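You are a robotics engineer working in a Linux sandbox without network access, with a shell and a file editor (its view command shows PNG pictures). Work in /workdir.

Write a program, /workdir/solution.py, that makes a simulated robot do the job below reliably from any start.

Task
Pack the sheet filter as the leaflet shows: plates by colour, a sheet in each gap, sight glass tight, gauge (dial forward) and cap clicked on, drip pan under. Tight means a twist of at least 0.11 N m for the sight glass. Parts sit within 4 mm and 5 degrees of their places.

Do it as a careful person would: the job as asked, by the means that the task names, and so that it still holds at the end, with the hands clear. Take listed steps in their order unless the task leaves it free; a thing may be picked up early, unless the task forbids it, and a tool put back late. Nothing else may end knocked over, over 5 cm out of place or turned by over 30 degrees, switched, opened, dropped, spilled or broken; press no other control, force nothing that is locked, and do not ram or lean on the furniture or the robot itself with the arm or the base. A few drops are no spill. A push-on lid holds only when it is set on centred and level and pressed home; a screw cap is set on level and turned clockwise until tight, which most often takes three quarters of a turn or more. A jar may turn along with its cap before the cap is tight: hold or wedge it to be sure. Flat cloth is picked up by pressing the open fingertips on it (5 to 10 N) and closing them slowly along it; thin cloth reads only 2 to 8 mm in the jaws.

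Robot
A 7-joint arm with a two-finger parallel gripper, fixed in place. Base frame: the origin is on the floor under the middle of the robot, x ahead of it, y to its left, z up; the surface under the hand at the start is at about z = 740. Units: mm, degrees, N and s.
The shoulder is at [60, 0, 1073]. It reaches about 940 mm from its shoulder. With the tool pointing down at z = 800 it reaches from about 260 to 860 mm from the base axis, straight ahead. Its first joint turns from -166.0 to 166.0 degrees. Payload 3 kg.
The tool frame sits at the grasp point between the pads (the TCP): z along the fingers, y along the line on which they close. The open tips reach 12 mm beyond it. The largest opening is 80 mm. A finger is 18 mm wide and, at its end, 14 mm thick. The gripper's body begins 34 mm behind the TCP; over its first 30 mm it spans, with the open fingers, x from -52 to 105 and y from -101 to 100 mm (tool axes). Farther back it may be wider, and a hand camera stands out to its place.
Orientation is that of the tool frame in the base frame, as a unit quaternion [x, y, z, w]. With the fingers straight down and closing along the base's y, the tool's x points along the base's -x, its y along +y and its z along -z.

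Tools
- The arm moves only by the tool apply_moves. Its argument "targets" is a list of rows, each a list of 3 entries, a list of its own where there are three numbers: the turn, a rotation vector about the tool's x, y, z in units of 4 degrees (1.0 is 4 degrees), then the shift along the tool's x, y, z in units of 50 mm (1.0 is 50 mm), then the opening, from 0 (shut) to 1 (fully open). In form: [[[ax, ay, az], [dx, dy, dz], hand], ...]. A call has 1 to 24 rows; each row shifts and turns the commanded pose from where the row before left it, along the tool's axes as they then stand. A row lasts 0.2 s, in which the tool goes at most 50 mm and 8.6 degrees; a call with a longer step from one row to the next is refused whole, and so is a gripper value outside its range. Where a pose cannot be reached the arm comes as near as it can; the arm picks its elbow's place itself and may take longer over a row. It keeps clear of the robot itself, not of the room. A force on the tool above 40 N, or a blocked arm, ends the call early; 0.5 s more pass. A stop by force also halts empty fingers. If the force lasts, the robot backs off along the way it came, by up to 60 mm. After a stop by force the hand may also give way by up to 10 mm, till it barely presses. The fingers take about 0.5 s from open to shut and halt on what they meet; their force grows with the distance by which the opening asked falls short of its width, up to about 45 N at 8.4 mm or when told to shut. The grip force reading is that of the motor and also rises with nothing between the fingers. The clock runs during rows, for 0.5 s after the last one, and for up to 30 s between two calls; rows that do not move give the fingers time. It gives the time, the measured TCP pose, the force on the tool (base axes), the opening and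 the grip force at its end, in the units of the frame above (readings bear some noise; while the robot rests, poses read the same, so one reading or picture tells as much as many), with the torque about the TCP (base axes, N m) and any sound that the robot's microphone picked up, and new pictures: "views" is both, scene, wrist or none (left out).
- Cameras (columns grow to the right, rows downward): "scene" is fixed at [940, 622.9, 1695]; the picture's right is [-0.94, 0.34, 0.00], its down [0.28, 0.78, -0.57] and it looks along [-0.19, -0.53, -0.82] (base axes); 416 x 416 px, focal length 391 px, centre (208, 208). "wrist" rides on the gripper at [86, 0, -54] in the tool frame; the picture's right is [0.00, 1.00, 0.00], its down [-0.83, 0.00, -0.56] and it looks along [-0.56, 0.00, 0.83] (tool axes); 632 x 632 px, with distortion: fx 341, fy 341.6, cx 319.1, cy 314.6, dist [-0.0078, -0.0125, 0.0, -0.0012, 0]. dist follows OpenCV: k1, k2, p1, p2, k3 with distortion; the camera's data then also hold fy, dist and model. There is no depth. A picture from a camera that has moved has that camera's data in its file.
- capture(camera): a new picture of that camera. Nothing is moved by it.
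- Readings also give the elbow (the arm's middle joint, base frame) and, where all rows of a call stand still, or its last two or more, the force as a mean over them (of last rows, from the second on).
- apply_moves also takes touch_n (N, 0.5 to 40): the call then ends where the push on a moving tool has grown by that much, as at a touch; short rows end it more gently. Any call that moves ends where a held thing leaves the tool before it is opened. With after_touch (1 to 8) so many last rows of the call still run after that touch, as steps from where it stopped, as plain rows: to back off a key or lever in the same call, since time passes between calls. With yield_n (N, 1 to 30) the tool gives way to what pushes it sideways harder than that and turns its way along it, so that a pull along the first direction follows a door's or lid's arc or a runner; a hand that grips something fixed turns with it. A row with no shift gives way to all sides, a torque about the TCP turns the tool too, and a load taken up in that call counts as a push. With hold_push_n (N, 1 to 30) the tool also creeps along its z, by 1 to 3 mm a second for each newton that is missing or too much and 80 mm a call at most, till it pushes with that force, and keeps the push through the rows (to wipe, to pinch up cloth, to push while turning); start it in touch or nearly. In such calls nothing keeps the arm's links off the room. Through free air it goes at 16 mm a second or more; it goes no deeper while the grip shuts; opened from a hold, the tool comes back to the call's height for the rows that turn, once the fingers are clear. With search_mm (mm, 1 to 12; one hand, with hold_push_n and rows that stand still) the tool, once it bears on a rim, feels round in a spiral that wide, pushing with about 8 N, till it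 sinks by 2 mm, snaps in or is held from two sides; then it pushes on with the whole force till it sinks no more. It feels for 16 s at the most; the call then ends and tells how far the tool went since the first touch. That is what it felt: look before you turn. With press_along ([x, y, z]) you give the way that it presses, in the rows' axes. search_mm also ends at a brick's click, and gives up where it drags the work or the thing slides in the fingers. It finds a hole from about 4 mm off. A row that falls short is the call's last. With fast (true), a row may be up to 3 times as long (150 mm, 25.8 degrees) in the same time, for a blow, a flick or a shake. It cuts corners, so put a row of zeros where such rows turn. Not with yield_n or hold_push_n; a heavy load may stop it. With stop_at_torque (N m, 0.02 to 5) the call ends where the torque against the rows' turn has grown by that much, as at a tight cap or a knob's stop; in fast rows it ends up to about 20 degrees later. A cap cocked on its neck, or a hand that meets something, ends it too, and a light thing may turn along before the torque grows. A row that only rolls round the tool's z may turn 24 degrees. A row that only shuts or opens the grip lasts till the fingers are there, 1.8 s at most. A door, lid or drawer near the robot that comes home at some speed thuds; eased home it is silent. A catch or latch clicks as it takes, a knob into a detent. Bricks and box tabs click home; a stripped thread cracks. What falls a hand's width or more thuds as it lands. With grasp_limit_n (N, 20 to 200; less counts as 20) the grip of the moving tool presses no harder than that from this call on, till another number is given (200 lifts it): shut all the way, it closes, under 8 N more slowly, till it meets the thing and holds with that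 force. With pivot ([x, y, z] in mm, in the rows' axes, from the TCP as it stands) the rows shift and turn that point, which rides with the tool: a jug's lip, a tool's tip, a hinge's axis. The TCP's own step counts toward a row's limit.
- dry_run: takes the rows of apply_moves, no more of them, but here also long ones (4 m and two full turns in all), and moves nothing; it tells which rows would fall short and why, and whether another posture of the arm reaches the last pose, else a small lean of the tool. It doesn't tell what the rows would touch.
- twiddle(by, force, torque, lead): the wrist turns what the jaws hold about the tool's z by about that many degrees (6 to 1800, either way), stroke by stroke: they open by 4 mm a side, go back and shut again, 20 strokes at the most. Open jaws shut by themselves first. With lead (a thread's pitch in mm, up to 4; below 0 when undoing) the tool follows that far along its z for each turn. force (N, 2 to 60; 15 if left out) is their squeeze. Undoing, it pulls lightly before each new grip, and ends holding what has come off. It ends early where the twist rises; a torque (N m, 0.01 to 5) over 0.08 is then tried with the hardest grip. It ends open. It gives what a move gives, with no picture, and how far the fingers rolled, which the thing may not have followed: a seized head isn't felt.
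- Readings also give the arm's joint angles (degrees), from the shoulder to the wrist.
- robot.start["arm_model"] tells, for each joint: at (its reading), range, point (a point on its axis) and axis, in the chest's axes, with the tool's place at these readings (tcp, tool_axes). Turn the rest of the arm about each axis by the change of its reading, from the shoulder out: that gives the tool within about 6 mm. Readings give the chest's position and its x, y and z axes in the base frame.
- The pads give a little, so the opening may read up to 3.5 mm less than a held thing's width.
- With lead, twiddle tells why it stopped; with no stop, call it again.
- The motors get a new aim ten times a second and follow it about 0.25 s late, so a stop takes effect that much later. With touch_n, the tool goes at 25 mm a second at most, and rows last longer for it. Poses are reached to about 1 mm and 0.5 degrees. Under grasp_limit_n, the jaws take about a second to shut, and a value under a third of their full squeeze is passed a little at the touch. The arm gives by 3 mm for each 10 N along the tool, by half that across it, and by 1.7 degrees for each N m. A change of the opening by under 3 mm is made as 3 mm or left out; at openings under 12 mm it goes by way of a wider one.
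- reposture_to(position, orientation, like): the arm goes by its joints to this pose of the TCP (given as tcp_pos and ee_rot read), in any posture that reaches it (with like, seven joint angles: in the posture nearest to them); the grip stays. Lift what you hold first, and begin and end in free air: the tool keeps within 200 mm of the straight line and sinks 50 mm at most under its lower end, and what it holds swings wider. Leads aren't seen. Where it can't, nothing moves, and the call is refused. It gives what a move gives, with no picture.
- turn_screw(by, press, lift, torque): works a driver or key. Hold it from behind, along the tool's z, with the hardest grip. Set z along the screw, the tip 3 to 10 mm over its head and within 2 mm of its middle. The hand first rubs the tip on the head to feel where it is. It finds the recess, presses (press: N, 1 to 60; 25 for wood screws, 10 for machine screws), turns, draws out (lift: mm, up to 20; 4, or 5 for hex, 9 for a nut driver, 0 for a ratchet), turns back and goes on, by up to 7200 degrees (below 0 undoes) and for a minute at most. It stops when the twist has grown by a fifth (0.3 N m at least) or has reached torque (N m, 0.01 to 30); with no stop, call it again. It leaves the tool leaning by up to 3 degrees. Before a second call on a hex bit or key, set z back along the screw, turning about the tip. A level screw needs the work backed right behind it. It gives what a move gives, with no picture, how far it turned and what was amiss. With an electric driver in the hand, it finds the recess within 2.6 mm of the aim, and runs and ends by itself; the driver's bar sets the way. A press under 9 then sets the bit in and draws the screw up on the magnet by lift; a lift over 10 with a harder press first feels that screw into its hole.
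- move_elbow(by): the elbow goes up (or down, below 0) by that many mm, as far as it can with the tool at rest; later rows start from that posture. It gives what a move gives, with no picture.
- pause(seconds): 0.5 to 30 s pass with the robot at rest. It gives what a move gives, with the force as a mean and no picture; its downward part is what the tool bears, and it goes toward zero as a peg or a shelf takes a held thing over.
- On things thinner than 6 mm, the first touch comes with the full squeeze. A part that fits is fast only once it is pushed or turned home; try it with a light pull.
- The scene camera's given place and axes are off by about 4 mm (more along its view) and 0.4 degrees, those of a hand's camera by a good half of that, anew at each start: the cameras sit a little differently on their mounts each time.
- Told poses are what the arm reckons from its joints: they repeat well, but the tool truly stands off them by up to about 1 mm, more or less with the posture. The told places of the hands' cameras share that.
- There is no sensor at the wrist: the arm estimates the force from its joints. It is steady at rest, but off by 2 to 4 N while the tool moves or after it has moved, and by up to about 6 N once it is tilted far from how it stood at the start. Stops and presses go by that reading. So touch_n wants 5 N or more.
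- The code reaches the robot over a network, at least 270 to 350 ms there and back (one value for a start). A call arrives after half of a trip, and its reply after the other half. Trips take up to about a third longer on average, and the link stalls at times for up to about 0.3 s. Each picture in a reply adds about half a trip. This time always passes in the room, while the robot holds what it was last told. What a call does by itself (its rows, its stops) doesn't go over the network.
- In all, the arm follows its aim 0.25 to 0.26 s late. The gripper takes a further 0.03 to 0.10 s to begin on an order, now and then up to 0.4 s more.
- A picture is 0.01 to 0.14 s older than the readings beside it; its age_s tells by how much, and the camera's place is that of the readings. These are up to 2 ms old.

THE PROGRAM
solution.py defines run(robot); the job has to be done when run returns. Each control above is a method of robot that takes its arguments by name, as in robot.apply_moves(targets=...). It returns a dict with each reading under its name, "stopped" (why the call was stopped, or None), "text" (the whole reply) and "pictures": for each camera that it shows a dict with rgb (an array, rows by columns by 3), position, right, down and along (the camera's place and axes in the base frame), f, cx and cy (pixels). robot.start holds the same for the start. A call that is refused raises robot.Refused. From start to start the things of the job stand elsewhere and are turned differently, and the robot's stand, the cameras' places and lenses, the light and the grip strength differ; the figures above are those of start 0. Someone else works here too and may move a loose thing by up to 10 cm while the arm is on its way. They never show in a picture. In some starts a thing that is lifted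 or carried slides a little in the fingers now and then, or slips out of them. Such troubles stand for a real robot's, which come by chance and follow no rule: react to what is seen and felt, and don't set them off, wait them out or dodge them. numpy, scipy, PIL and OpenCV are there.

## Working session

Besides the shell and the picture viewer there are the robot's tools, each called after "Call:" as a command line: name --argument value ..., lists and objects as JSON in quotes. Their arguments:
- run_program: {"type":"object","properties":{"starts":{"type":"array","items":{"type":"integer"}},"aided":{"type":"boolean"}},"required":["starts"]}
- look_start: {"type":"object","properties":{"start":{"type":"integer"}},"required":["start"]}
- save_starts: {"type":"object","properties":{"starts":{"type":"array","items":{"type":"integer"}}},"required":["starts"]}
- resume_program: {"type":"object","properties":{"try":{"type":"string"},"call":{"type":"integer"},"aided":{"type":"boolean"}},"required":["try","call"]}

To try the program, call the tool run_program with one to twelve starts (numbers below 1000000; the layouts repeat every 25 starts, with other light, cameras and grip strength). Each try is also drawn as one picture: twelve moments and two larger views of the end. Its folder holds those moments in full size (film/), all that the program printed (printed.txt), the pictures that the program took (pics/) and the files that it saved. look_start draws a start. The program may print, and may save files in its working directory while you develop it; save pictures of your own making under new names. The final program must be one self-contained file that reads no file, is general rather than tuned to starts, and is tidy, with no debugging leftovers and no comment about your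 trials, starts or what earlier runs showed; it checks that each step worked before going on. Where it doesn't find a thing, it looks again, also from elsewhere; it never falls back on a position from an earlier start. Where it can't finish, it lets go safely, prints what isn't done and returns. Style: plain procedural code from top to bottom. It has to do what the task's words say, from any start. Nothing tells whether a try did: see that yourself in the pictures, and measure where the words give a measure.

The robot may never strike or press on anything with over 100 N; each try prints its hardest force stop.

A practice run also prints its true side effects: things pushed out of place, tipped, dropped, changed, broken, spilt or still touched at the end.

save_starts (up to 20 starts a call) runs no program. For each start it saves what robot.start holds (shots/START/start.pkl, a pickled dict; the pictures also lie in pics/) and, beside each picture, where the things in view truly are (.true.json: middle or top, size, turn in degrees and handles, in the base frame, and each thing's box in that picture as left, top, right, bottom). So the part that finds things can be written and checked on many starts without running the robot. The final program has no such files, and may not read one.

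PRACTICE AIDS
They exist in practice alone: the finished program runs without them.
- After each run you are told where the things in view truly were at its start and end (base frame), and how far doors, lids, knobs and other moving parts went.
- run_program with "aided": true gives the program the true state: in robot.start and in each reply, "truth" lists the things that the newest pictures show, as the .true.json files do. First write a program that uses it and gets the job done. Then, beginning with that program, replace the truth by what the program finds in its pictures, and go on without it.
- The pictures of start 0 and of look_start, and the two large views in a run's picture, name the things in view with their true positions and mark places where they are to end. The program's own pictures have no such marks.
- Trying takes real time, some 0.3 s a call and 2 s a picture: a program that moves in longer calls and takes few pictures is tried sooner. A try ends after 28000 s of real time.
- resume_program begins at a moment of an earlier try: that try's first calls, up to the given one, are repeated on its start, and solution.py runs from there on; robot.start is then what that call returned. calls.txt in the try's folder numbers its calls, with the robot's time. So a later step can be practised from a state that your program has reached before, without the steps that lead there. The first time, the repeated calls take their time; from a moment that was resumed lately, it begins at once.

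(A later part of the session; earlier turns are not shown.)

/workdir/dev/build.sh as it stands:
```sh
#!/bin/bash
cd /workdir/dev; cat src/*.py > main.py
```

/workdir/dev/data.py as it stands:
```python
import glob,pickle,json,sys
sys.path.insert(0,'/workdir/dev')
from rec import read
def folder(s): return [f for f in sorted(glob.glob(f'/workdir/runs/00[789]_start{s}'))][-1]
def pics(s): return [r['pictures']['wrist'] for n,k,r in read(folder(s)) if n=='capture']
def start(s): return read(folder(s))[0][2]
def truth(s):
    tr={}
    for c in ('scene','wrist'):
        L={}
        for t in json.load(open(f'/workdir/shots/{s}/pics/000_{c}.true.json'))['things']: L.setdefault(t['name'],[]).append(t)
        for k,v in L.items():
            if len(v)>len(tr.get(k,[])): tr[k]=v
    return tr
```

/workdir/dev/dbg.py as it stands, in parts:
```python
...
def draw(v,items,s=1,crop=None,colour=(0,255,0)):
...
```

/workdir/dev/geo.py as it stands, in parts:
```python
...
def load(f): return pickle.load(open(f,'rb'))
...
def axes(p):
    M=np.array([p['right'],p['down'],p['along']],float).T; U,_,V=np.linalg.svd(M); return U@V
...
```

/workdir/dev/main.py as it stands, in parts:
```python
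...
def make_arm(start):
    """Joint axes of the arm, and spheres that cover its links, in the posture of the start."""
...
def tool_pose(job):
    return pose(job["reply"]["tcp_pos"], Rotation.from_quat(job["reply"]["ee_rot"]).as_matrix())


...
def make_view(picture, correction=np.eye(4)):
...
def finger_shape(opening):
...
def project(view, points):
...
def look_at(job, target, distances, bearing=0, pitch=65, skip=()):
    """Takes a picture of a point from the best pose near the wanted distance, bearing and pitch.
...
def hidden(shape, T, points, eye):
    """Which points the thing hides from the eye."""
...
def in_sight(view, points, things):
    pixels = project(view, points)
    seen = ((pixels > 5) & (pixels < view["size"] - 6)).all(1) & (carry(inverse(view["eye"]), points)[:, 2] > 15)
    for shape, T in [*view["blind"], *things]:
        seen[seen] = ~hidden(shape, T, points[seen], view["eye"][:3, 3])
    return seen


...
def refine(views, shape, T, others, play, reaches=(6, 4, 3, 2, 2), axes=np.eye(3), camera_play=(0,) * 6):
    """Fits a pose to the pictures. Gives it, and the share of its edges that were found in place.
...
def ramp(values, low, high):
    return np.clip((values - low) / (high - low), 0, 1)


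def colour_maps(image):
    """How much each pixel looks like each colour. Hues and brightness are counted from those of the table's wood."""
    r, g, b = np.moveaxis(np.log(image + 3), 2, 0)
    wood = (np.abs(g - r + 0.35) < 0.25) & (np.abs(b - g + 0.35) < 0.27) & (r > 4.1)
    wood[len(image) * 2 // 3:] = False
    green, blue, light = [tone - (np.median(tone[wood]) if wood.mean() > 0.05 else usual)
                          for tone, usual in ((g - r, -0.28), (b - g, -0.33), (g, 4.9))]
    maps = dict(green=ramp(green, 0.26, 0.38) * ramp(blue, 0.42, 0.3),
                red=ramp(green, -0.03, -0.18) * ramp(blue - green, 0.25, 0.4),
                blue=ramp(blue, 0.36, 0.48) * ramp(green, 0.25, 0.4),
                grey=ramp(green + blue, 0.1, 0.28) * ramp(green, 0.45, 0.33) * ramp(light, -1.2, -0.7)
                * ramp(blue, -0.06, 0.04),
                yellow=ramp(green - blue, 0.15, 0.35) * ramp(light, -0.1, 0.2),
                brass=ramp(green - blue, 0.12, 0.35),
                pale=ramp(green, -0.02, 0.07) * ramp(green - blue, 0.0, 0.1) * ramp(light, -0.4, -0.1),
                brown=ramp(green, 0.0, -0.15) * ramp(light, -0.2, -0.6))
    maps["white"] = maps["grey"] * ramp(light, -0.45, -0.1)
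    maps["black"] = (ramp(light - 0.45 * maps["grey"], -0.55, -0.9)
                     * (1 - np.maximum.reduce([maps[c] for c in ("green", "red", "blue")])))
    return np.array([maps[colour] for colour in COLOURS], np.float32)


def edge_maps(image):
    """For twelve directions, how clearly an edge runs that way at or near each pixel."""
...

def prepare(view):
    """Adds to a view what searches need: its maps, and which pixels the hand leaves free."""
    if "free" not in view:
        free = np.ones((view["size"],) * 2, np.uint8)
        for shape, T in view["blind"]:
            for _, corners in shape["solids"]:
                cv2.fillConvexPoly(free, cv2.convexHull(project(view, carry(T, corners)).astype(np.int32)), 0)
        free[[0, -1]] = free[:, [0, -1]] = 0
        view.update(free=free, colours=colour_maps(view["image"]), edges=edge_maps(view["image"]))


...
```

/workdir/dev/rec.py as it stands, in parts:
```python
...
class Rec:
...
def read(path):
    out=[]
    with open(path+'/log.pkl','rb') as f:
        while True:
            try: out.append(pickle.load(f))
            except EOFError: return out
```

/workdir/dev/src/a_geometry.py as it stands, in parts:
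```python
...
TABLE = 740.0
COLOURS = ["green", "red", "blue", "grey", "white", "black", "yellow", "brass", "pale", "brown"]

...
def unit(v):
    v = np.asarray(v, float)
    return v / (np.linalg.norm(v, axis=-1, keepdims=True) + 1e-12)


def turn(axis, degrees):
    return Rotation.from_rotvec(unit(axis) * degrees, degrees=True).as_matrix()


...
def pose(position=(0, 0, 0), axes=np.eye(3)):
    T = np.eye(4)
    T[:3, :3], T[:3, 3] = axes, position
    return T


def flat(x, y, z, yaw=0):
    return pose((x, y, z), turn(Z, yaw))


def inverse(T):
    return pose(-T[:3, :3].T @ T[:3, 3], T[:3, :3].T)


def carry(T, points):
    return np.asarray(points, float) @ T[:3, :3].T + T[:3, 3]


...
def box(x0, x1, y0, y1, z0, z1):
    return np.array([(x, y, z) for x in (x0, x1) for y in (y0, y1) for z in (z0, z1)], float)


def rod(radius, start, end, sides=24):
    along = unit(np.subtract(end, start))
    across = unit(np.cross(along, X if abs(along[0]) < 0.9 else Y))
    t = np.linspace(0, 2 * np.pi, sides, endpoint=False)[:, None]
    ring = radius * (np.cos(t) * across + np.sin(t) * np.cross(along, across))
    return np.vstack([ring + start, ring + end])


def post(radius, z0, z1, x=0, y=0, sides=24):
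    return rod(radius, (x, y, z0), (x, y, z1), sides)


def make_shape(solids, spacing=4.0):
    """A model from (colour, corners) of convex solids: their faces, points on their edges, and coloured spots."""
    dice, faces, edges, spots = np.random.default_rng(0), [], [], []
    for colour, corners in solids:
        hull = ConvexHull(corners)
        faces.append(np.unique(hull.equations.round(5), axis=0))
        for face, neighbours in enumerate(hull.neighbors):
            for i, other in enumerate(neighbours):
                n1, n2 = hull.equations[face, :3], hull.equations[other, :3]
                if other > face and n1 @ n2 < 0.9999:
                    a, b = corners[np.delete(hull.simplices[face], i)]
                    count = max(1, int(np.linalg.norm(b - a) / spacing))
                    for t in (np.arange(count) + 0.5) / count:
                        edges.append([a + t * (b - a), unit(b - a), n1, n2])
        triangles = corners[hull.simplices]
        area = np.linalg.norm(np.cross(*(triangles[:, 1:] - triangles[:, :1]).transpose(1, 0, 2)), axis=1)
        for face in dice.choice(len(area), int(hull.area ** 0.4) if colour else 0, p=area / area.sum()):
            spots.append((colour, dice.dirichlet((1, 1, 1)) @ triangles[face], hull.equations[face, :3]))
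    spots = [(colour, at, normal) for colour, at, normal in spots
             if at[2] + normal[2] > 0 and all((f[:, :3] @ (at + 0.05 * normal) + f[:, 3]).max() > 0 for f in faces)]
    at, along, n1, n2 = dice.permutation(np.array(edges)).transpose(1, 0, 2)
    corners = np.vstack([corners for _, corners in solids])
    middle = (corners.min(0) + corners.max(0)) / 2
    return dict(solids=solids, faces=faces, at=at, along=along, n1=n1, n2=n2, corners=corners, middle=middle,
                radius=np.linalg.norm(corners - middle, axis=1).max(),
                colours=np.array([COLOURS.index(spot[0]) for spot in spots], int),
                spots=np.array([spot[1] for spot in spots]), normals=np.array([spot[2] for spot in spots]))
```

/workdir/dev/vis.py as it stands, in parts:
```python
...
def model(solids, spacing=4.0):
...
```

```bash
cd /workdir; python3 - <<'E'
import re
p='dev/src/a_geometry.py'; s=open(p).read()
s=s.replace('"pale", "brown"]','"pale", "brown", "wood"]')
s=s.replace('''def make_shape(solids, spacing=4.0):
    """A model from (colour, corners) of convex solids: their faces, points on their edges, and coloured spots."""
''','''def make_shape(solids, spacing=4.0, margin=0):
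    """A model from (colour, corners) of convex solids: their faces, points on their edges, and coloured spots.

    With a margin, it also has spots of bare table that far round its foot."""
''')
s=s.replace('''    spots = [(colour, at, normal) for colour, at, normal in spots
             if at[2] + normal[2] > 0 and all((f[:, :3] @ (at + 0.05 * normal) + f[:, 3]).max() > 0 for f in faces)]
    at, along, n1, n2 = dice.permutation(np.array(edges)).transpose(1, 0, 2)
''','''    at, along, n1, n2 = dice.permutation(np.array(edges)).transpose(1, 0, 2)
    for k in np.flatnonzero(at[:, 2] < 0.1)[:len(spots) if margin else 0]:
        outward = unit((n1[k] + n2[k]) * (1, 1, 0))
        spots.append(("wood", at[k] + margin * outward, unit(outward + Z)))
    spots = [(colour, spot, normal) for colour, spot, normal in spots if spot[2] + normal[2] > 0
             and all((f[:, :3] @ (spot + 0.05 * normal) + f[:, 3]).max() > 0 for f in faces)]
''')
open(p,'w').write(s)

p='dev/src/g_search.py'; s=open(p).read()
i=s.index('def prepare(view):')
s=s[:i]+'''def prepare(view, things):
    """Adds to a view what a search needs: its maps, and which pixels show neither the hand nor a known thing."""
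    if "colours" not in view:
        view.update(colours=colour_maps(view["image"]), edges=edge_maps(view["image"]))
    free = view["free"] = np.zeros((view["size"],) * 2, np.uint8)
    free[1:-1, 1:-1] = 1
    for shape, T in [*view["blind"], *things]:
        for _, corners in shape["solids"]:
            pixels = project(view, carry(T, np.vstack(corners[:, None] + corners) / 2))
            cv2.fillConvexPoly(free, cv2.convexHull(pixels.astype(np.int32)), 0)


def read_maps(view, maps, layer, pixels, counted):
    """The mean of the maps' values at the counted pixels that are free, and the share of them that is free."""
    column, row = np.moveaxis(np.clip(pixels + 0.5, 0, view["size"] - 1).astype(int), -1, 0)
    free = counted & (view["free"][row, column] > 0)
    return (view[maps][layer, row, column] * free).sum(1) / (free.sum(1) + 0.1), free.sum(1) / (counted.sum(1) + 0.1)


def agreed(values, weights):
    """A mean over views that is high only if none of them speaks against it, and enough of them show the thing."""
    total = np.sum(weights, 0)
    mean = np.exp((np.log(np.add(values, 0.1)) * weights).sum(0) / (total + 1e-6)) - 0.1
    return mean * ramp(total / min(len(weights), 2), 0.1, 0.7)


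def rate_poses(views, shape, axes, places):
    """How well colours and edges in the pictures agree with the thing, turned by axes, at each of the places."""
    values, weights = [], []
    spots, normals = shape["spots"] @ axes.T, shape["normals"] @ axes.T
    at, along, n1, n2 = [shape[key][:700] @ axes.T for key in ("at", "along", "n1", "n2")]
    for view in views:
        sight = unit(view["eye"][:3, 3] - places - axes @ shape["middle"])
        colour, weight = read_maps(view, "colours", shape["colours"], project(view, places[:, None] + spots),
                                   sight @ normals.T > 0.15)
        f1, f2 = sight @ n1.T, sight @ n2.T
        shown = (f1 * f2 < 0) | (((n1 * n2).sum(1) < 0.9) & (np.minimum(f1, f2) > 0.12))
        some = np.flatnonzero(shown.mean(0) > 0.15)[:90]
        pixels = project(view, places[:, None] + at[some])
        run = project(view, places[:, None] + at[some] + along[some]) - pixels
        layer = np.round(np.arctan2(run[..., 1], run[..., 0]) * 12 / np.pi).astype(int) % 12
        edge, _ = read_maps(view, "edges", layer, pixels, shown[:, some])
        values.append(colour * (0.3 + 0.7 * edge))
        weights.append(weight)
    return agreed(values, weights)


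def colour_share(views, shape, T, others):
    """How much of the thing's surface in sight has the right colour."""
    points, normals, values, weights = carry(T, shape["spots"]), shape["normals"] @ T[:3, :3].T, [], []
    for view in views:
        if "colours" not in view:
            prepare(view, [])
        facing = (unit(view["eye"][:3, 3] - points) * normals).sum(1) > 0.15
        facing &= ~hidden(shape, T, points, view["eye"][:3, 3])
        seen = facing & in_sight(view, points, others)
        column, row = np.round(project(view, points[seen])).astype(int).T
        values.append(view["colours"][shape["colours"][seen], row, column].sum() / (seen.sum() + 0.1))
        weights.append(seen.sum() / (facing.sum() + 0.1))
    return agreed(values, weights)


def propose(views, shape, centre, reach, others, count):
    """The likeliest poses of a thing that lies in one of its rests, turned any way, within reach of a point."""
    for view in views:
        prepare(view, [(other, T) for other, T in others if other is not BOARD and shape is not BOARD])
    step = np.clip(shape["radius"] / 14, 5, 14)
    grid = np.mgrid[-reach:reach:step, -reach:reach:step, :1].reshape(3, -1).T
    grid = grid[np.linalg.norm(grid, axis=1) < reach] + (centre[0], centre[1], TABLE)
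    probes = np.mgrid[-1:2, -1:2, :1].reshape(3, -1).T * shape["radius"] * 0.3
    found = []
    for rest, span in shape["rests"]:
        middle = carry(rest, shape["middle"])
        pixels = [project(view, grid[:, None] + middle[2] * Z + probes) for view in views]
        tint = agreed(*zip(*[read_maps(view, "colours", shape["colours"][0], at, np.ones(at.shape[:2], bool))
                             for view, at in zip(views, pixels)]))
        likely = grid[np.argsort(-tint)[:min(600, (tint > 0.05).sum())]]
        for yaw in np.arange(0, span, np.degrees(1.5 * step / shape["radius"])) if len(likely) else ():
            T = flat(0, 0, 0, yaw) @ pose(-middle * (1, 1, 0)) @ rest
            rating = rate_poses(views, shape, T[:3, :3], likely + T[:3, 3])
            found += [(rating[k], pose(likely[k]) @ T) for k in np.argsort(-rating)[:count]]
    kept = []
    for rating, T in sorted(found, key=lambda pair: -pair[0]):
        marks = carry(T, shape["at"][:12])
        if len(kept) < count and all(np.linalg.norm(marks - other, axis=1).max() > 2.5 * step for _, other in kept):
            kept.append((T, marks))
    return [T for T, _ in kept]


def search(views, shape, centre, reach, others, count=10):
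    """The pose of a thing that fits the pictures best, and how well it fits."""
    best = 0.0, None
    reaches = (10, 7, 4, 3, 2) if shape["radius"] > 150 else (6, 4, 3, 2, 2)
    for T in propose(views, shape, centre, reach, others, count):
        T, share = refine(views, shape, T, others, shape["play"], reaches)
        rating = share * colour_share(views, shape, T, others)
        if rating > best[0]:
            best = rating, T
    return best
'''
s=s.replace('''    maps["white"] =''','''    maps["wood"] = 1 - np.maximum.reduce([maps[c] for c in ("green", "blue", "grey", "pale")])
    maps["white"] =''')
open(p,'w').write(s)
E
cat > dev/src/b_shapes.py <<'E'

# ---------------------------------------------------------------- the things

def filter_solids():
    solids = []
    for s in (-1, 1):
        solids += [("green", np.vstack([box(s * 55.2, s * 79, -80, 80, 0, 141),
                                        box(s * 58.1, s * 77.4, -77.1, 77.1, 141, 144.3)])),
                   ("green", box(s * 79, s * 101.2, -57.6, 57.6, 0, 5.6)),
                   (None, box(-55, 55, s * 63.2, s * 71.8, 100, 116)),
                   (None, box(-55, 55, s * 32, s * 38, 29, 40)),
                   (None, rod(9, (s * 79, 0, 92), (s * 128, 0, 92))),
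                   (None, rod(4.5, (s * 128, 0, 92), (s * 146, 0, 92)))]
        solids += [(None, np.vstack([box(x - 8.2, x + 8.2, s * 63.2, s * 71.8, 116, 127),
                                     box(x - 6, x + 6, s * 66.3, s * 71.8, 127, 131.5)]))
                   for x in (-26, 0, 26)]
    return solids + [(None, box(-55, 55, 73.5, 77, 0, 12)),
                     (None, post(11.2, 92, 128.5, x=-114)), (None, post(6, 127.5, 128.55, x=-114)),
                     (None, post(10.2, 92, 108.6, x=114)), (None, post(6.6, 108.6, 124, x=114, y=-1.8))]


def plate_solids(colour):
    return [(colour, np.vstack([box(-9.9, 9.9, -59.6, 59.6, 0, 101.2), box(-6.9, 6.9, -59.6, 59.6, 101.2, 104.3)])),
            (colour, box(-4.1, 4.1, -76, 76, 82, 93.6)), (colour, box(-3.5, 3.5, -14.6, 14.6, 104.3, 126))]


def pan_solids():
    rim = np.array([(-52, -50.5), (52, -50.5), (52, 84), (43, 93), (-43, 93), (-52, 84)])
    return [("grey", np.array([(x, y, z) for x, y in rim for z in (0, 18.3)])),
            ("grey", box(-12, 12, -93, -50.5, 0, 3.3)), ("black", post(8.8, 3.3, 29.3, y=-81.2))]


def lying(middle, height, axis, degrees):
    """A rest in which a thing is turned about an axis, with its middle at a height above the table."""
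    return pose(height * Z, turn(axis, degrees)) @ pose(np.negative(middle)), 360


def make_row(shapes, pitch):
    """Flat things side by side in a holder, as one model."""
    places = [flat(pitch * (k - (len(shapes) - 1) / 2), 0, 10) for k in range(len(shapes))]
    solids = [(colour, carry(T, corners)) for shape, T in zip(shapes, places) for colour, corners in shape["solids"]]
    return make_shape(solids) | dict(rests=[(pose(), 360)], play=LEVEL, members=list(zip(shapes, places)))


# How far a fit may shift and turn a thing. A rest is a way to lie on the table, with the yaws that differ in it.
LEVEL, LOOSE = (8, 8, 0, 0, 0, 6), (6, 6, 6, 6, 6, 12)

FILTER = make_shape(filter_solids()) | dict(rests=[(pose(), 360)], play=(20, 20, 0, 0, 0, 10))
RED, BLUE = [make_shape(plate_solids(colour)) | dict(rests=[(pose(10 * Z), 180)], play=LEVEL)
             for colour in ("red", "blue")]
SHEET = make_shape([("grey", box(-2, 2, -60, 60, 0, 120))], 1.3) | dict(rests=[(pose(10 * Z), 180)], play=LEVEL)
PLATE_ROW, SHEET_ROW = make_row([RED, RED, BLUE, BLUE], 50), make_row([SHEET] * 5, 38)
PAN = make_shape(pan_solids()) | dict(rests=[(pose(), 360)], play=LEVEL)
GAUGE = make_shape([("black", rod(24.7, (0, -10.8, 52), (0, 10.8, 52), 32)),
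                    ("white", rod(22.7, (0, -10.9, 52), (0, -10, 52), 32)),
                    ("brass", post(4.4, 1, 13.4)), ("brass", post(8.8, 13.4, 20.8, sides=6)),
                    ("brass", post(4.6, 20.8, 28))], 3) | dict(
    play=LOOSE, rests=[(pose(12 * Z), 360)] + [lying(52 * Z, 15, X, 90 * s) for s in (1, -1)]
    + [lying(52 * Z, 25, Y, 70 * s) for s in (1, -1)])
GLASS = make_shape([("grey", post(16, 0, 13)), ("grey", post(14, 13, 56.5)),
                    ("grey", post(16, 56.5, 65.3)), ("brass", post(3.8, 65.3, 78))], 3) | dict(
    play=LOOSE, rests=[(pose(6 * Z), 1), lying(33 * Z, 21, X, 90), lying(33 * Z, 34, X, 70)])
CAP = make_shape([("yellow", post(10.8, 0, 19))], 3) | dict(rests=[(pose(7 * Z), 1)], play=(6, 6, 4, 0, 0, 0))
BOARD = make_shape([("pale", box(-27.8, 27.8, -104.7, 104.7, 0, 8)), ("pale", post(13.8, 8, 23.6, y=-72.1)),
                    (None, post(5.4, 22.6, 23.65, y=-72.1))], margin=8) | dict(rests=[(pose(), 360)], play=LEVEL)
LEAFLET = make_shape([("grey", np.array([(x, y, z) for x in (-210, 210)
                                         for y, z in ((-96.5, 0), (96.5, 0), (38, 265))]))], 8, margin=15) | dict(
    rests=[(pose(), 360)], play=(20, 20, 0, 0, 0, 10))
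RACK = make_shape([("pale", box(-112, 112, -62, 62, 0, 10))]
                  + [("brown", box(x - 14, x + 14, y - 5, y + 5, 10, 110))
                     for x in range(-84, 85, 42) for y in (-40, 40)], 8, margin=12) | dict(
    rests=[(pose(), 180)], play=LEVEL)
E
rm dev/src/h_kinds.py; dev/build.sh
cat > solution.py <<'E'
import sys; sys.path.insert(0,'/workdir/dev')
from main import *
from rec import Rec
def run(robot):
    robot=Rec(robot); st=robot.start
    job=dict(robot=robot,reply=st,arm=make_arm(st),things={},floor=1005,held=None,hand=1.0,correction=np.eye(4))
    job['aim']=tool_pose(job); job['mount']=inverse(job['aim'])@make_view(st['pictures']['wrist'])['told']
    for b in (60,30,0,-30,-60):
        look_at(job,job['arm']['point'][0]*(1,1,0)+TABLE*Z+turn(Z,b)@X*600,(500,560),pitch=68)
E
```

```text
(no output)
```

Call:
run_program --starts '[0,2,12,19,24]'

```text
start 0: the program ran to its end; ended at 14 s after 10 calls; force stops 0; side effects: none; picture: runs/016_start0/film.png
truly, at the start (base frame, mm): inlet plate middle [532.0, -252.0, 813.0], turned 98.0 degrees; outlet plate middle [518.0, -153.0, 813.0], turned 98.0 degrees; inlet plate middle [525.0, -203.0, 813.0], turned 98.0 degrees; outlet plate middle [510.0, -104.0, 813.0], turned 98.0 degrees; filter sheet middle [809.0, -257.0, 810.0], turned 77.0 degrees; filter sheet middle [818.0, -220.0, 810.0], turned 77.0 degrees; filter sheet middle [826.0, -183.0, 810.0], turned 77.0 degrees; filter sheet middle [834.0, -146.0, 810.0], turned 77.0 degrees; filter sheet middle [842.0, -109.0, 810.0], turned 77.0 degrees; drip pan middle [791.0, 313.0, 755.0], turned 76.0 degrees; pressure gauge middle [838.0, 453.0, 790.0], turned 76.0 degrees; sight glass middle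 [775.0, 454.0, 763.0], turned 151.0 degrees; vent cap middle [695.0, 489.0, 757.0], turned 76.0 degrees; leaflet middle [450.0, 321.0, 873.0], turned 92.0 degrees; oak stave middle [652.0, 581.0, 800.0], turned 90.0 degrees
truly, at the end (base frame, mm): inlet plate middle [532.0, -252.0, 813.0], turned 98.0 degrees; outlet plate middle [518.0, -153.0, 813.0], turned 98.0 degrees; inlet plate middle [525.0, -203.0, 813.0], turned 98.0 degrees; outlet plate middle [510.0, -104.0, 813.0], turned 98.0 degrees; filter sheet middle [809.0, -257.0, 810.0], turned 77.0 degrees; filter sheet middle [818.0, -220.0, 810.0], turned 77.0 degrees; filter sheet middle [826.0, -183.0, 810.0], turned 77.0 degrees; filter sheet middle [834.0, -146.0, 810.0], turned 77.0 degrees; filter sheet middle [842.0, -109.0, 810.0], turned 77.0 degrees; drip pan middle [791.0, 313.0, 755.0], turned 76.0 degrees; pressure gauge middle [838.0, 453.0, 790.0], turned 76.0 degrees; sight glass middle [775.0, 454.0, 763.0], turned 151.0 degrees; vent cap middle [695.0, 489.0, 757.0], turned 76.0 degrees

start 2: the program ran to its end; ended at 14 s after 10 calls; force stops 0; side effects: none; picture: runs/016_start2/film.png
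truly, at the start (base frame, mm): inlet plate middle [793.0, 357.0, 813.0], turned -90.0 degrees; outlet plate middle [794.0, 257.0, 813.0], turned -90.0 degrees; inlet plate middle [793.0, 307.0, 813.0], turned -90.0 degrees; outlet plate middle [794.0, 207.0, 813.0], turned -90.0 degrees; filter sheet middle [496.0, 279.0, 810.0], turned -98.0 degrees; filter sheet middle [491.0, 242.0, 810.0], turned -98.0 degrees; filter sheet middle [486.0, 204.0, 810.0], turned -98.0 degrees; filter sheet middle [481.0, 166.0, 810.0], turned -98.0 degrees; filter sheet middle [476.0, 129.0, 810.0], turned -98.0 degrees; drip pan middle [636.0, -99.0, 755.0], turned -95.0 degrees; pressure gauge middle [607.0, -215.0, 790.0], turned -108.0 degrees; sight glass middle [701.0, -240.0, 764.0], turned -13.0 degrees; vent cap middle [747.0, -261.0, 757.0], turned -108.0 degrees; sheet holder middle [486.0, 204.0, 757.0], turned -98.0 degrees
truly, at the end (base frame, mm): filter sheet middle [496.0, 279.0, 810.0], turned -98.0 degrees; filter sheet middle [491.0, 242.0, 810.0], turned -98.0 degrees; filter sheet middle [486.0, 204.0, 810.0], turned -98.0 degrees; filter sheet middle [481.0, 166.0, 810.0], turned -98.0 degrees; filter sheet middle [476.0, 129.0, 810.0], turned -98.0 degrees; pressure gauge middle [607.0, -215.0, 790.0], turned -108.0 degrees; sight glass middle [701.0, -240.0, 764.0], turned -13.0 degrees; vent cap middle [747.0, -261.0, 757.0], turned -108.0 degrees

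start 12: the program ran to its end; ended at 14 s after 10 calls; force stops 0; side effects: none; picture: runs/016_start12/film.png
truly, at the start (base frame, mm): inlet plate middle [90.0, -528.0, 813.0], turned 27.0 degrees; outlet plate middle [179.0, -483.0, 813.0], turned 27.0 degrees; inlet plate middle [135.0, -506.0, 813.0], turned 27.0 degrees; outlet plate middle [224.0, -461.0, 813.0], turned 27.0 degrees; filter sheet middle [377.0, -728.0, 810.0], turned 34.0 degrees; filter sheet middle [408.0, -707.0, 810.0], turned 34.0 degrees; filter sheet middle [440.0, -686.0, 810.0], turned 34.0 degrees; filter sheet middle [472.0, -665.0, 810.0], turned 34.0 degrees; filter sheet middle [503.0, -644.0, 810.0], turned 34.0 degrees; drip pan middle [609.0, -314.0, 755.0], turned -92.0 degrees; pressure gauge middle [861.0, -276.0, 790.0], turned 62.0 degrees; sight glass middle [792.0, -241.0, 787.0], turned 62.0 degrees; vent cap middle [730.0, -209.0, 757.0], turned 62.0 degrees; leaflet middle [474.0, -126.0, 873.0], turned 47.0 degrees
truly, at the end (base frame, mm): inlet plate middle [90.0, -528.0, 813.0], turned 27.0 degrees; outlet plate middle [179.0, -483.0, 813.0], turned 27.0 degrees; inlet plate middle [135.0, -506.0, 813.0], turned 27.0 degrees; outlet plate middle [224.0, -461.0, 813.0], turned 27.0 degrees; filter sheet middle [377.0, -728.0, 810.0], turned 34.0 degrees; filter sheet middle [408.0, -707.0, 810.0], turned 34.0 degrees; filter sheet middle [440.0, -686.0, 810.0], turned 34.0 degrees; filter sheet middle [472.0, -665.0, 810.0], turned 34.0 degrees; filter sheet middle [503.0, -644.0, 810.0], turned 34.0 degrees; drip pan middle [609.0, -314.0, 755.0], turned -92.0 degrees; pressure gauge middle [861.0, -276.0, 790.0], turned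 62.0 degrees; sight glass middle [792.0, -241.0, 787.0], turned 62.0 degrees; vent cap middle [730.0, -209.0, 757.0], turned 62.0 degrees; plate holder middle [157.0, -494.0, 753.0], turned 27.0 degrees

start 19: the program ran to its end; ended at 13 s after 10 calls; force stops 0; side effects: none; picture: runs/016_start19/film.png
truly, at the start (base frame, mm): inlet plate middle [499.0, -110.0, 813.0], turned 96.0 degrees; outlet plate middle [488.0, -11.0, 813.0], turned 96.0 degrees; inlet plate middle [493.0, -60.0, 813.0], turned 96.0 degrees; outlet plate middle [482.0, 39.0, 813.0], turned 96.0 degrees; filter sheet middle [641.0, -250.0, 810.0], turned 56.0 degrees; filter sheet middle [662.0, -218.0, 810.0], turned 56.0 degrees; filter sheet middle [683.0, -186.0, 810.0], turned 56.0 degrees; filter sheet middle [704.0, -155.0, 810.0], turned 56.0 degrees; filter sheet middle [726.0, -123.0, 810.0], turned 56.0 degrees; drip pan middle [754.0, 329.0, 755.0], turned 88.0 degrees; pressure gauge middle [622.0, 409.0, 764.0], turned -148.0 degrees; sight glass middle [720.0, 517.0, 787.0], turned 63.0 degrees; vent cap middle [658.0, 549.0, 757.0], turned 63.0 degrees; leaflet middle [499.0, 394.0, 873.0], turned 89.0 degrees
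truly, at the end (base frame, mm): inlet plate middle [499.0, -110.0, 813.0], turned 96.0 degrees; outlet plate middle [488.0, -11.0, 813.0], turned 96.0 degrees; inlet plate middle [493.0, -60.0, 813.0], turned 96.0 degrees; outlet plate middle [482.0, 39.0, 813.0], turned 96.0 degrees; filter sheet middle [641.0, -250.0, 810.0], turned 56.0 degrees; filter sheet middle [662.0, -218.0, 810.0], turned 56.0 degrees; filter sheet middle [683.0, -186.0, 810.0], turned 56.0 degrees; filter sheet middle [704.0, -155.0, 810.0], turned 56.0 degrees; filter sheet middle [726.0, -123.0, 810.0], turned 56.0 degrees; drip pan middle [754.0, 329.0, 755.0], turned 88.0 degrees; pressure gauge middle [622.0, 409.0, 764.0], turned -148.0 degrees; sight glass middle [720.0, 517.0, 787.0], turned 63.0 degrees; vent cap middle [658.0, 549.0, 757.0], turned 63.0 degrees

start 24: the program ran to its end; ended at 14 s after 10 calls; force stops 0; side effects: none; picture: runs/016_start24/film.png
truly, at the start (base frame, mm): inlet plate middle [450.0, -124.0, 813.0], turned 114.0 degrees; outlet plate middle [409.0, -33.0, 813.0], turned 114.0 degrees; inlet plate middle [430.0, -78.0, 813.0], turned 114.0 degrees; outlet plate middle [389.0, 13.0, 813.0], turned 114.0 degrees; filter sheet middle [644.0, -106.0, 810.0], turned 107.0 degrees; filter sheet middle [633.0, -69.0, 810.0], turned 107.0 degrees; filter sheet middle [622.0, -33.0, 810.0], turned 107.0 degrees; filter sheet middle [611.0, 4.0, 810.0], turned 107.0 degrees; filter sheet middle [600.0, 40.0, 810.0], turned 107.0 degrees; drip pan middle [622.0, 471.0, 755.0], turned 98.0 degrees; pressure gauge middle [682.0, 593.0, 790.0], turned 79.0 degrees; sight glass middle [593.0, 599.0, 764.0], turned 110.0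 degrees; vent cap middle [538.0, 622.0, 757.0], turned 79.0 degrees; plate holder middle [420.0, -56.0, 753.0], turned 114.0 degrees; sheet holder middle [622.0, -33.0, 757.0], turned 107.0 degrees
truly, at the end (base frame, mm): inlet plate middle [450.0, -124.0, 813.0], turned 114.0 degrees; outlet plate middle [409.0, -33.0, 813.0], turned 114.0 degrees; inlet plate middle [430.0, -78.0, 813.0], turned 114.0 degrees; outlet plate middle [389.0, 13.0, 813.0], turned 114.0 degrees; filter sheet middle [644.0, -106.0, 810.0], turned 107.0 degrees; filter sheet middle [633.0, -69.0, 810.0], turned 107.0 degrees; filter sheet middle [622.0, -33.0, 810.0], turned 107.0 degrees; filter sheet middle [611.0, 4.0, 810.0], turned 107.0 degrees; filter sheet middle [600.0, 40.0, 810.0], turned 107.0 degrees; drip pan middle [622.0, 471.0, 755.0], turned 98.0 degrees; pressure gauge middle [682.0, 593.0, 790.0], turned 79.0 degrees; sight glass middle [593.0, 599.0, 764.0], turned 110.0 degrees; vent cap middle [538.0, 622.0, 757.0], turned 79.0 degrees
```

```bash
cd /workdir; grep -h -A8 'holder' shots/*/pics/*.true.json | tr -d ' \n' | grep -o '"name":"[a-z]*holder"[^}]*' | sort | uniq | head -0; python3 - <<'E'
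import sys; sys.path.insert(0,'/workdir/dev')
from data import *
seen={}
for s in range(25):
    for k,v in truth(s).items(): seen.setdefault(k,v[0].get('size'))
print(seen)
E
cat >> dev/dbg.py <<'E'
def run_views(path,corr=np.eye(4)):
    L=read(path); st=L[0][2]; tool=pose(st['tcp_pos'],Rotation.from_quat(st['ee_rot']).as_matrix()); mount=inverse(tool)@make_view(st['pictures']['wrist'])['told']
    out=[]; w=80
    for i,(n,k,r) in enumerate(L):
        if isinstance(r,dict) and 'grip_width' in r: w=r['grip_width']
        if n=='capture' and k['camera']=='wrist':
            p=r['pictures']['wrist']; v=make_view(p,corr); v['tool']=v['told']@inverse(mount); v['blind']=[(finger_shape(w),v['tool'])]; v['rgb']=p['rgb']; v['call']=i; out.append(v)
    return out
E
cat > /tmp/t.py <<'E'
import sys,time; sys.path.insert(0,'/workdir/dev')
from dbg import *
from multiprocessing import Pool
F=pickle.load(open('dev/frames2.pkl','rb'))
def one(s):
    cv2.setNumThreads(1)
    T,c=F[s]; V=run_views(f'runs/016_start{s}',c); tr=truth(s); th={}; out=[]
    for k,sh in (('filter',FILTER),('leaflet',LEAFLET),('rack',RACK),('plates',PLATE_ROW),('sheets',SHEET_ROW),('pan',PAN),('cap',CAP),('gauge',GAUGE),('glass',GLASS),('board',BOARD)):
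        t=time.time()
        q,P=search(V,sh,(600,0) if k=='filter' else T[:3,3] if k not in('gauge','glass','board') else th['cap'][1][:3,3],700 if k not in('gauge','glass','board') else 300,list(th.values()))
        if P is not None: th[k]=(sh,P)
        out.append(f"{k} {q:.2f} {time.time()-t:.0f}s")
    return s,out,[cv2.resize(draw(v,list(th.values())),(400,400),interpolation=cv2.INTER_AREA) for v in V]
if __name__=='__main__':
    A=[]
    with Pool(2) as p:
        for s,out,th in p.imap(one,(0,2,12,19,24)): print(s,' | '.join(out),flush=True); A+=th
    grid(A,5,'view/a.png')
E
OMP_NUM_THREADS=1 python3 /tmp/t.py
```

```text
{'inlet plate': [20.0, 152.0, 126.0], 'outlet plate': [20.0, 152.0, 126.0], 'filter sheet': [4.0, 120.0, 120.0], 'drip pan': [104.0, 186.0, 30.0], 'pressure gauge': [50.0, 22.0, 77.0], 'sight glass': [32.0, 32.0, 78.0], 'vent cap': [22.0, 22.0, 19.0], 'leaflet': [420.0, 193.0, 265.0], 'oak stave': [28.0, 10.0, 100.0], 'sheet holder': [192.0, 90.0, 34.0], 'plate holder': [200.0, 90.0, 26.0], 'fittings board': [56.0, 210.0, 24.0]}
0 filter 0.49 7s | leaflet 0.30 11s | rack 0.04 6s | plates 0.66 9s | sheets 0.65 7s | pan 0.74 4s | cap 0.70 0s | gauge 0.57 9s | glass 0.55 5s | board 0.53 5s
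2 filter 0.46 8s | leaflet 0.69 11s | rack 0.07 5s | plates 0.60 9s | sheets 0.60 7s | pan 0.77 4s | cap 0.43 0s | gauge 0.32 8s | glass 0.36 4s | board 0.54 4s
12 filter 0.34 6s | leaflet 0.42 8s | rack 0.12 5s | plates 0.42 7s | sheets 0.44 7s | pan 0.76 4s | cap 0.56 0s | gauge 0.57 9s | glass 0.44 5s | board 0.69 4s
19 filter 0.39 7s | leaflet 0.33 9s | rack 0.06 5s | plates 0.73 8s | sheets 0.36 7s | pan 0.76 4s | cap 0.37 0s | gauge 0.54 9s | glass 0.55 4s | board 0.70 4smultiprocessing.pool.RemoteTraceback: 
"""
Traceback (most recent call last):
  File "/tmp/t.py", line 10, in one
    q,P=search(V,sh,(600,0) if k=='filter' else T[:3,3] if k not in('gauge','glass','board') else th['cap'][1][:3,3],700 if k not in('gauge','glass','board') else 300,list(th.values()))
                                                                                                  ~~^^^^^^^
KeyError: 'cap'
"""

The above exception was the direct cause of the following exception:

Traceback (most recent call last):
  File "/tmp/t.py", line 17, in <module>
    for s,out,th in p.imap(one,(0,2,12,19,24)): print(s,' | '.join(out),flush=True); A+=th
                    ~~~~~~^^^^^^^^^^^^^^^^^^^^
KeyError: 'cap'
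```

View /workdir/view/a.png

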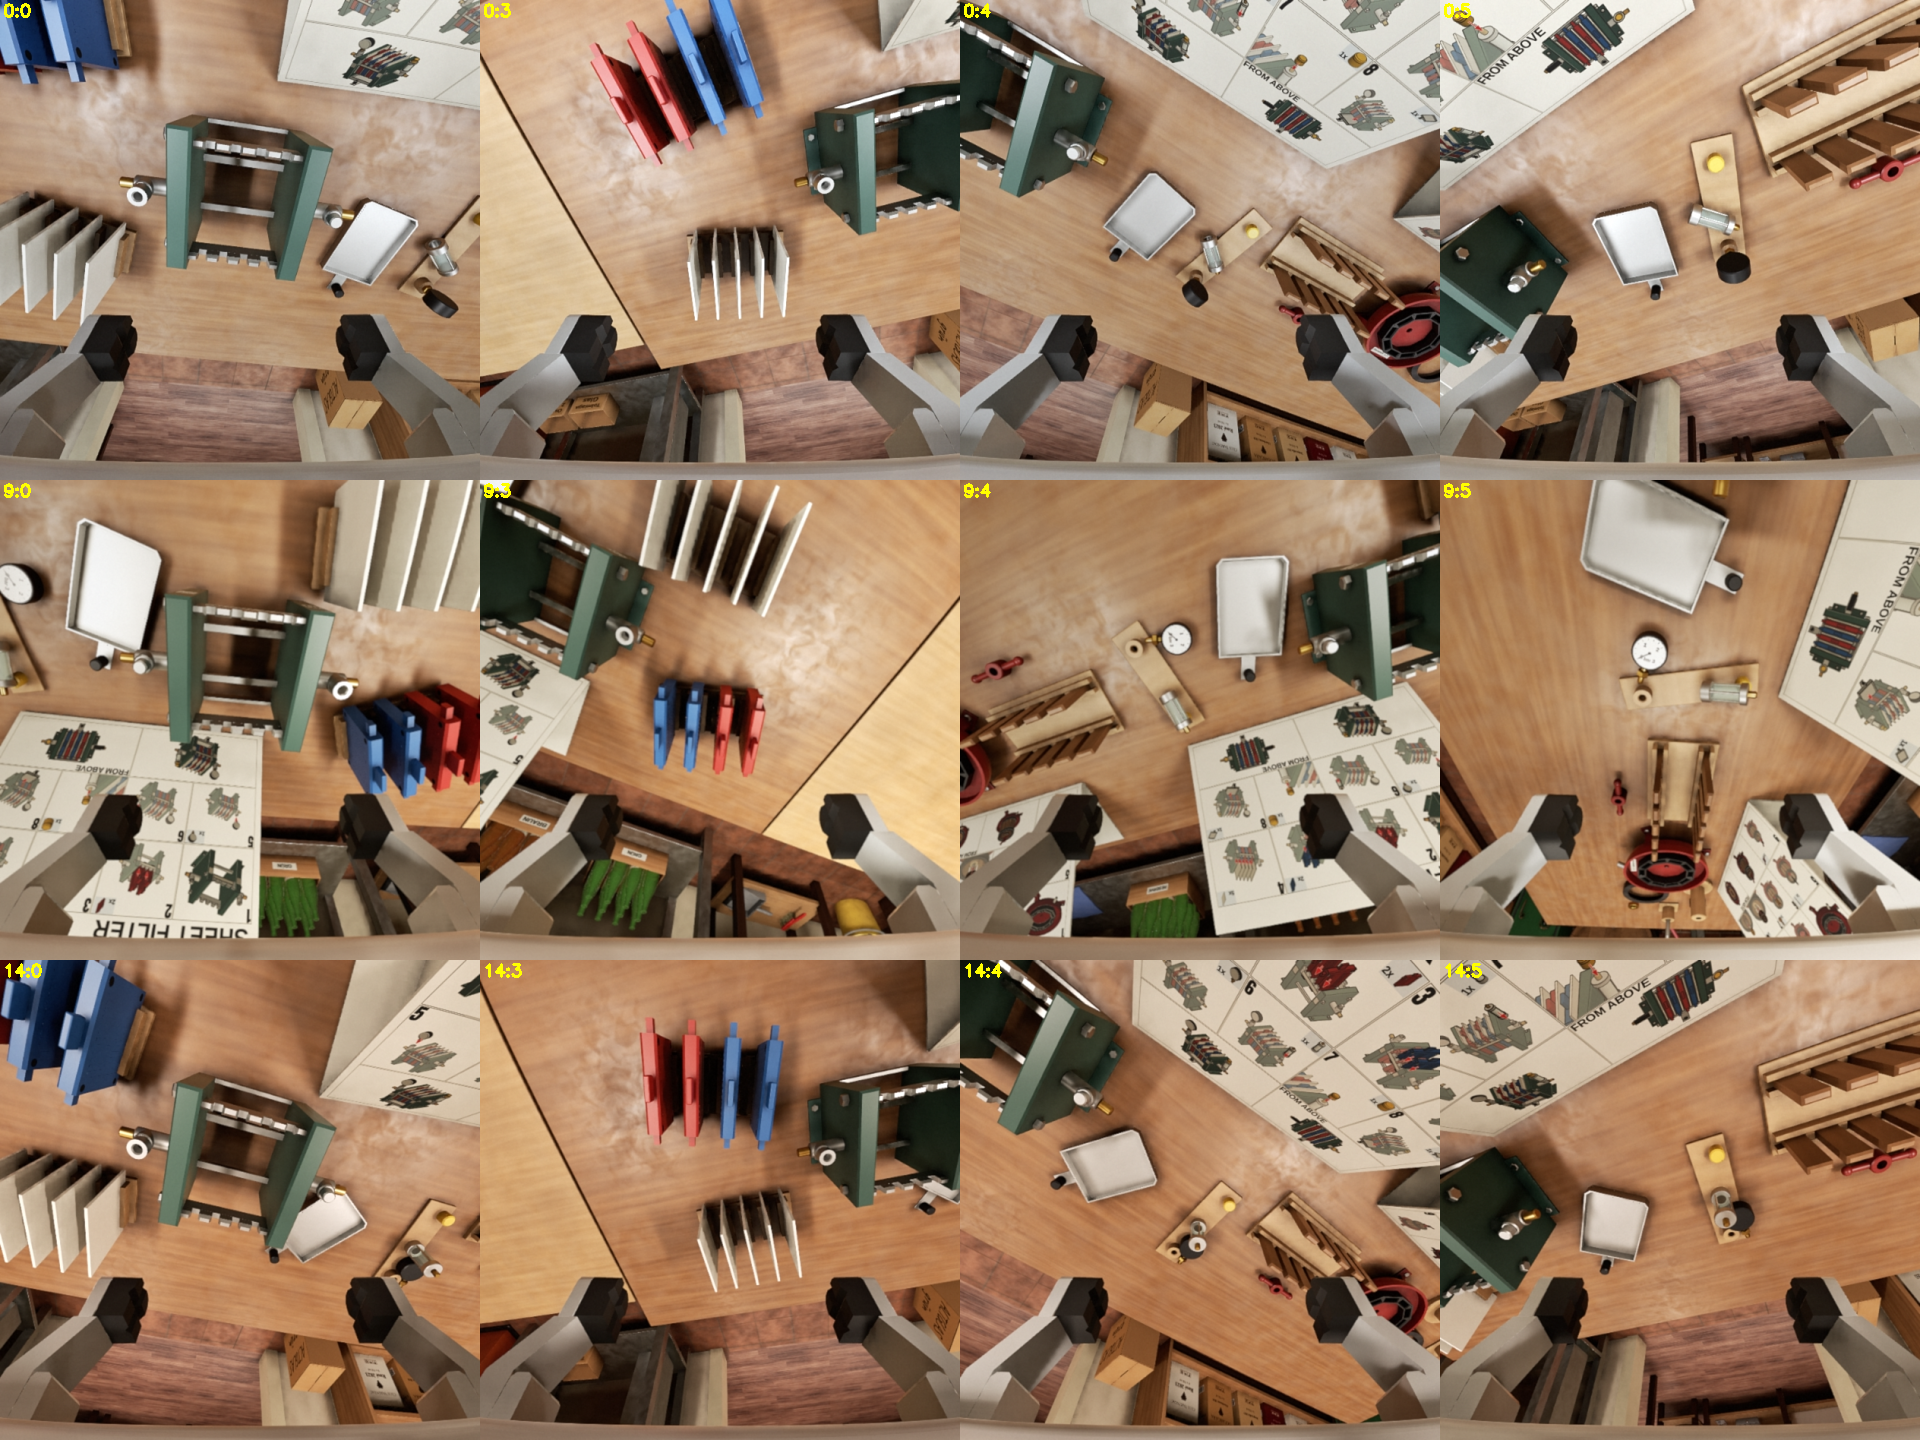

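```bash
cd /workdir; sed -i "s/else th\['cap'\]\[1\]\[:3,3\],700/else carry(T,(330,0,0)),700/; s/(0,2,12,19,24)/(0,12,19,24)/; s/(400,400)/(380,380)/" /tmp/t.py; OMP_NUM_THREADS=1 python3 /tmp/t.py
```

```text
0 filter 0.49 8s | leaflet 0.30 11s | rack 0.04 6s | plates 0.66 9s | sheets 0.65 7s | pan 0.74 4s | cap 0.70 0s | gauge 0.56 10s | glass 0.55 5s | board 0.53 4s
12 filter 0.34 7s | leaflet 0.42 12s | rack 0.12 6s | plates 0.42 9s | sheets 0.44 8s | pan 0.76 4s | cap 0.56 0s | gauge 0.58 10s | glass 0.44 5s | board 0.69 4s
19 filter 0.39 7s | leaflet 0.33 8s | rack 0.06 5s | plates 0.73 8s | sheets 0.36 7s | pan 0.76 4s | cap 0.37 0s | gauge 0.54 9s | glass 0.55 5s | board 0.70 4s
24 filter 0.31 7s | leaflet 0.36 8s | rack 0.19 5s | plates 0.34 8s | sheets 0.48 7s | pan 0.74 4s | cap 0.00 0s | gauge 0.71 9s | glass 0.54 5s | board 0.55 4s
```

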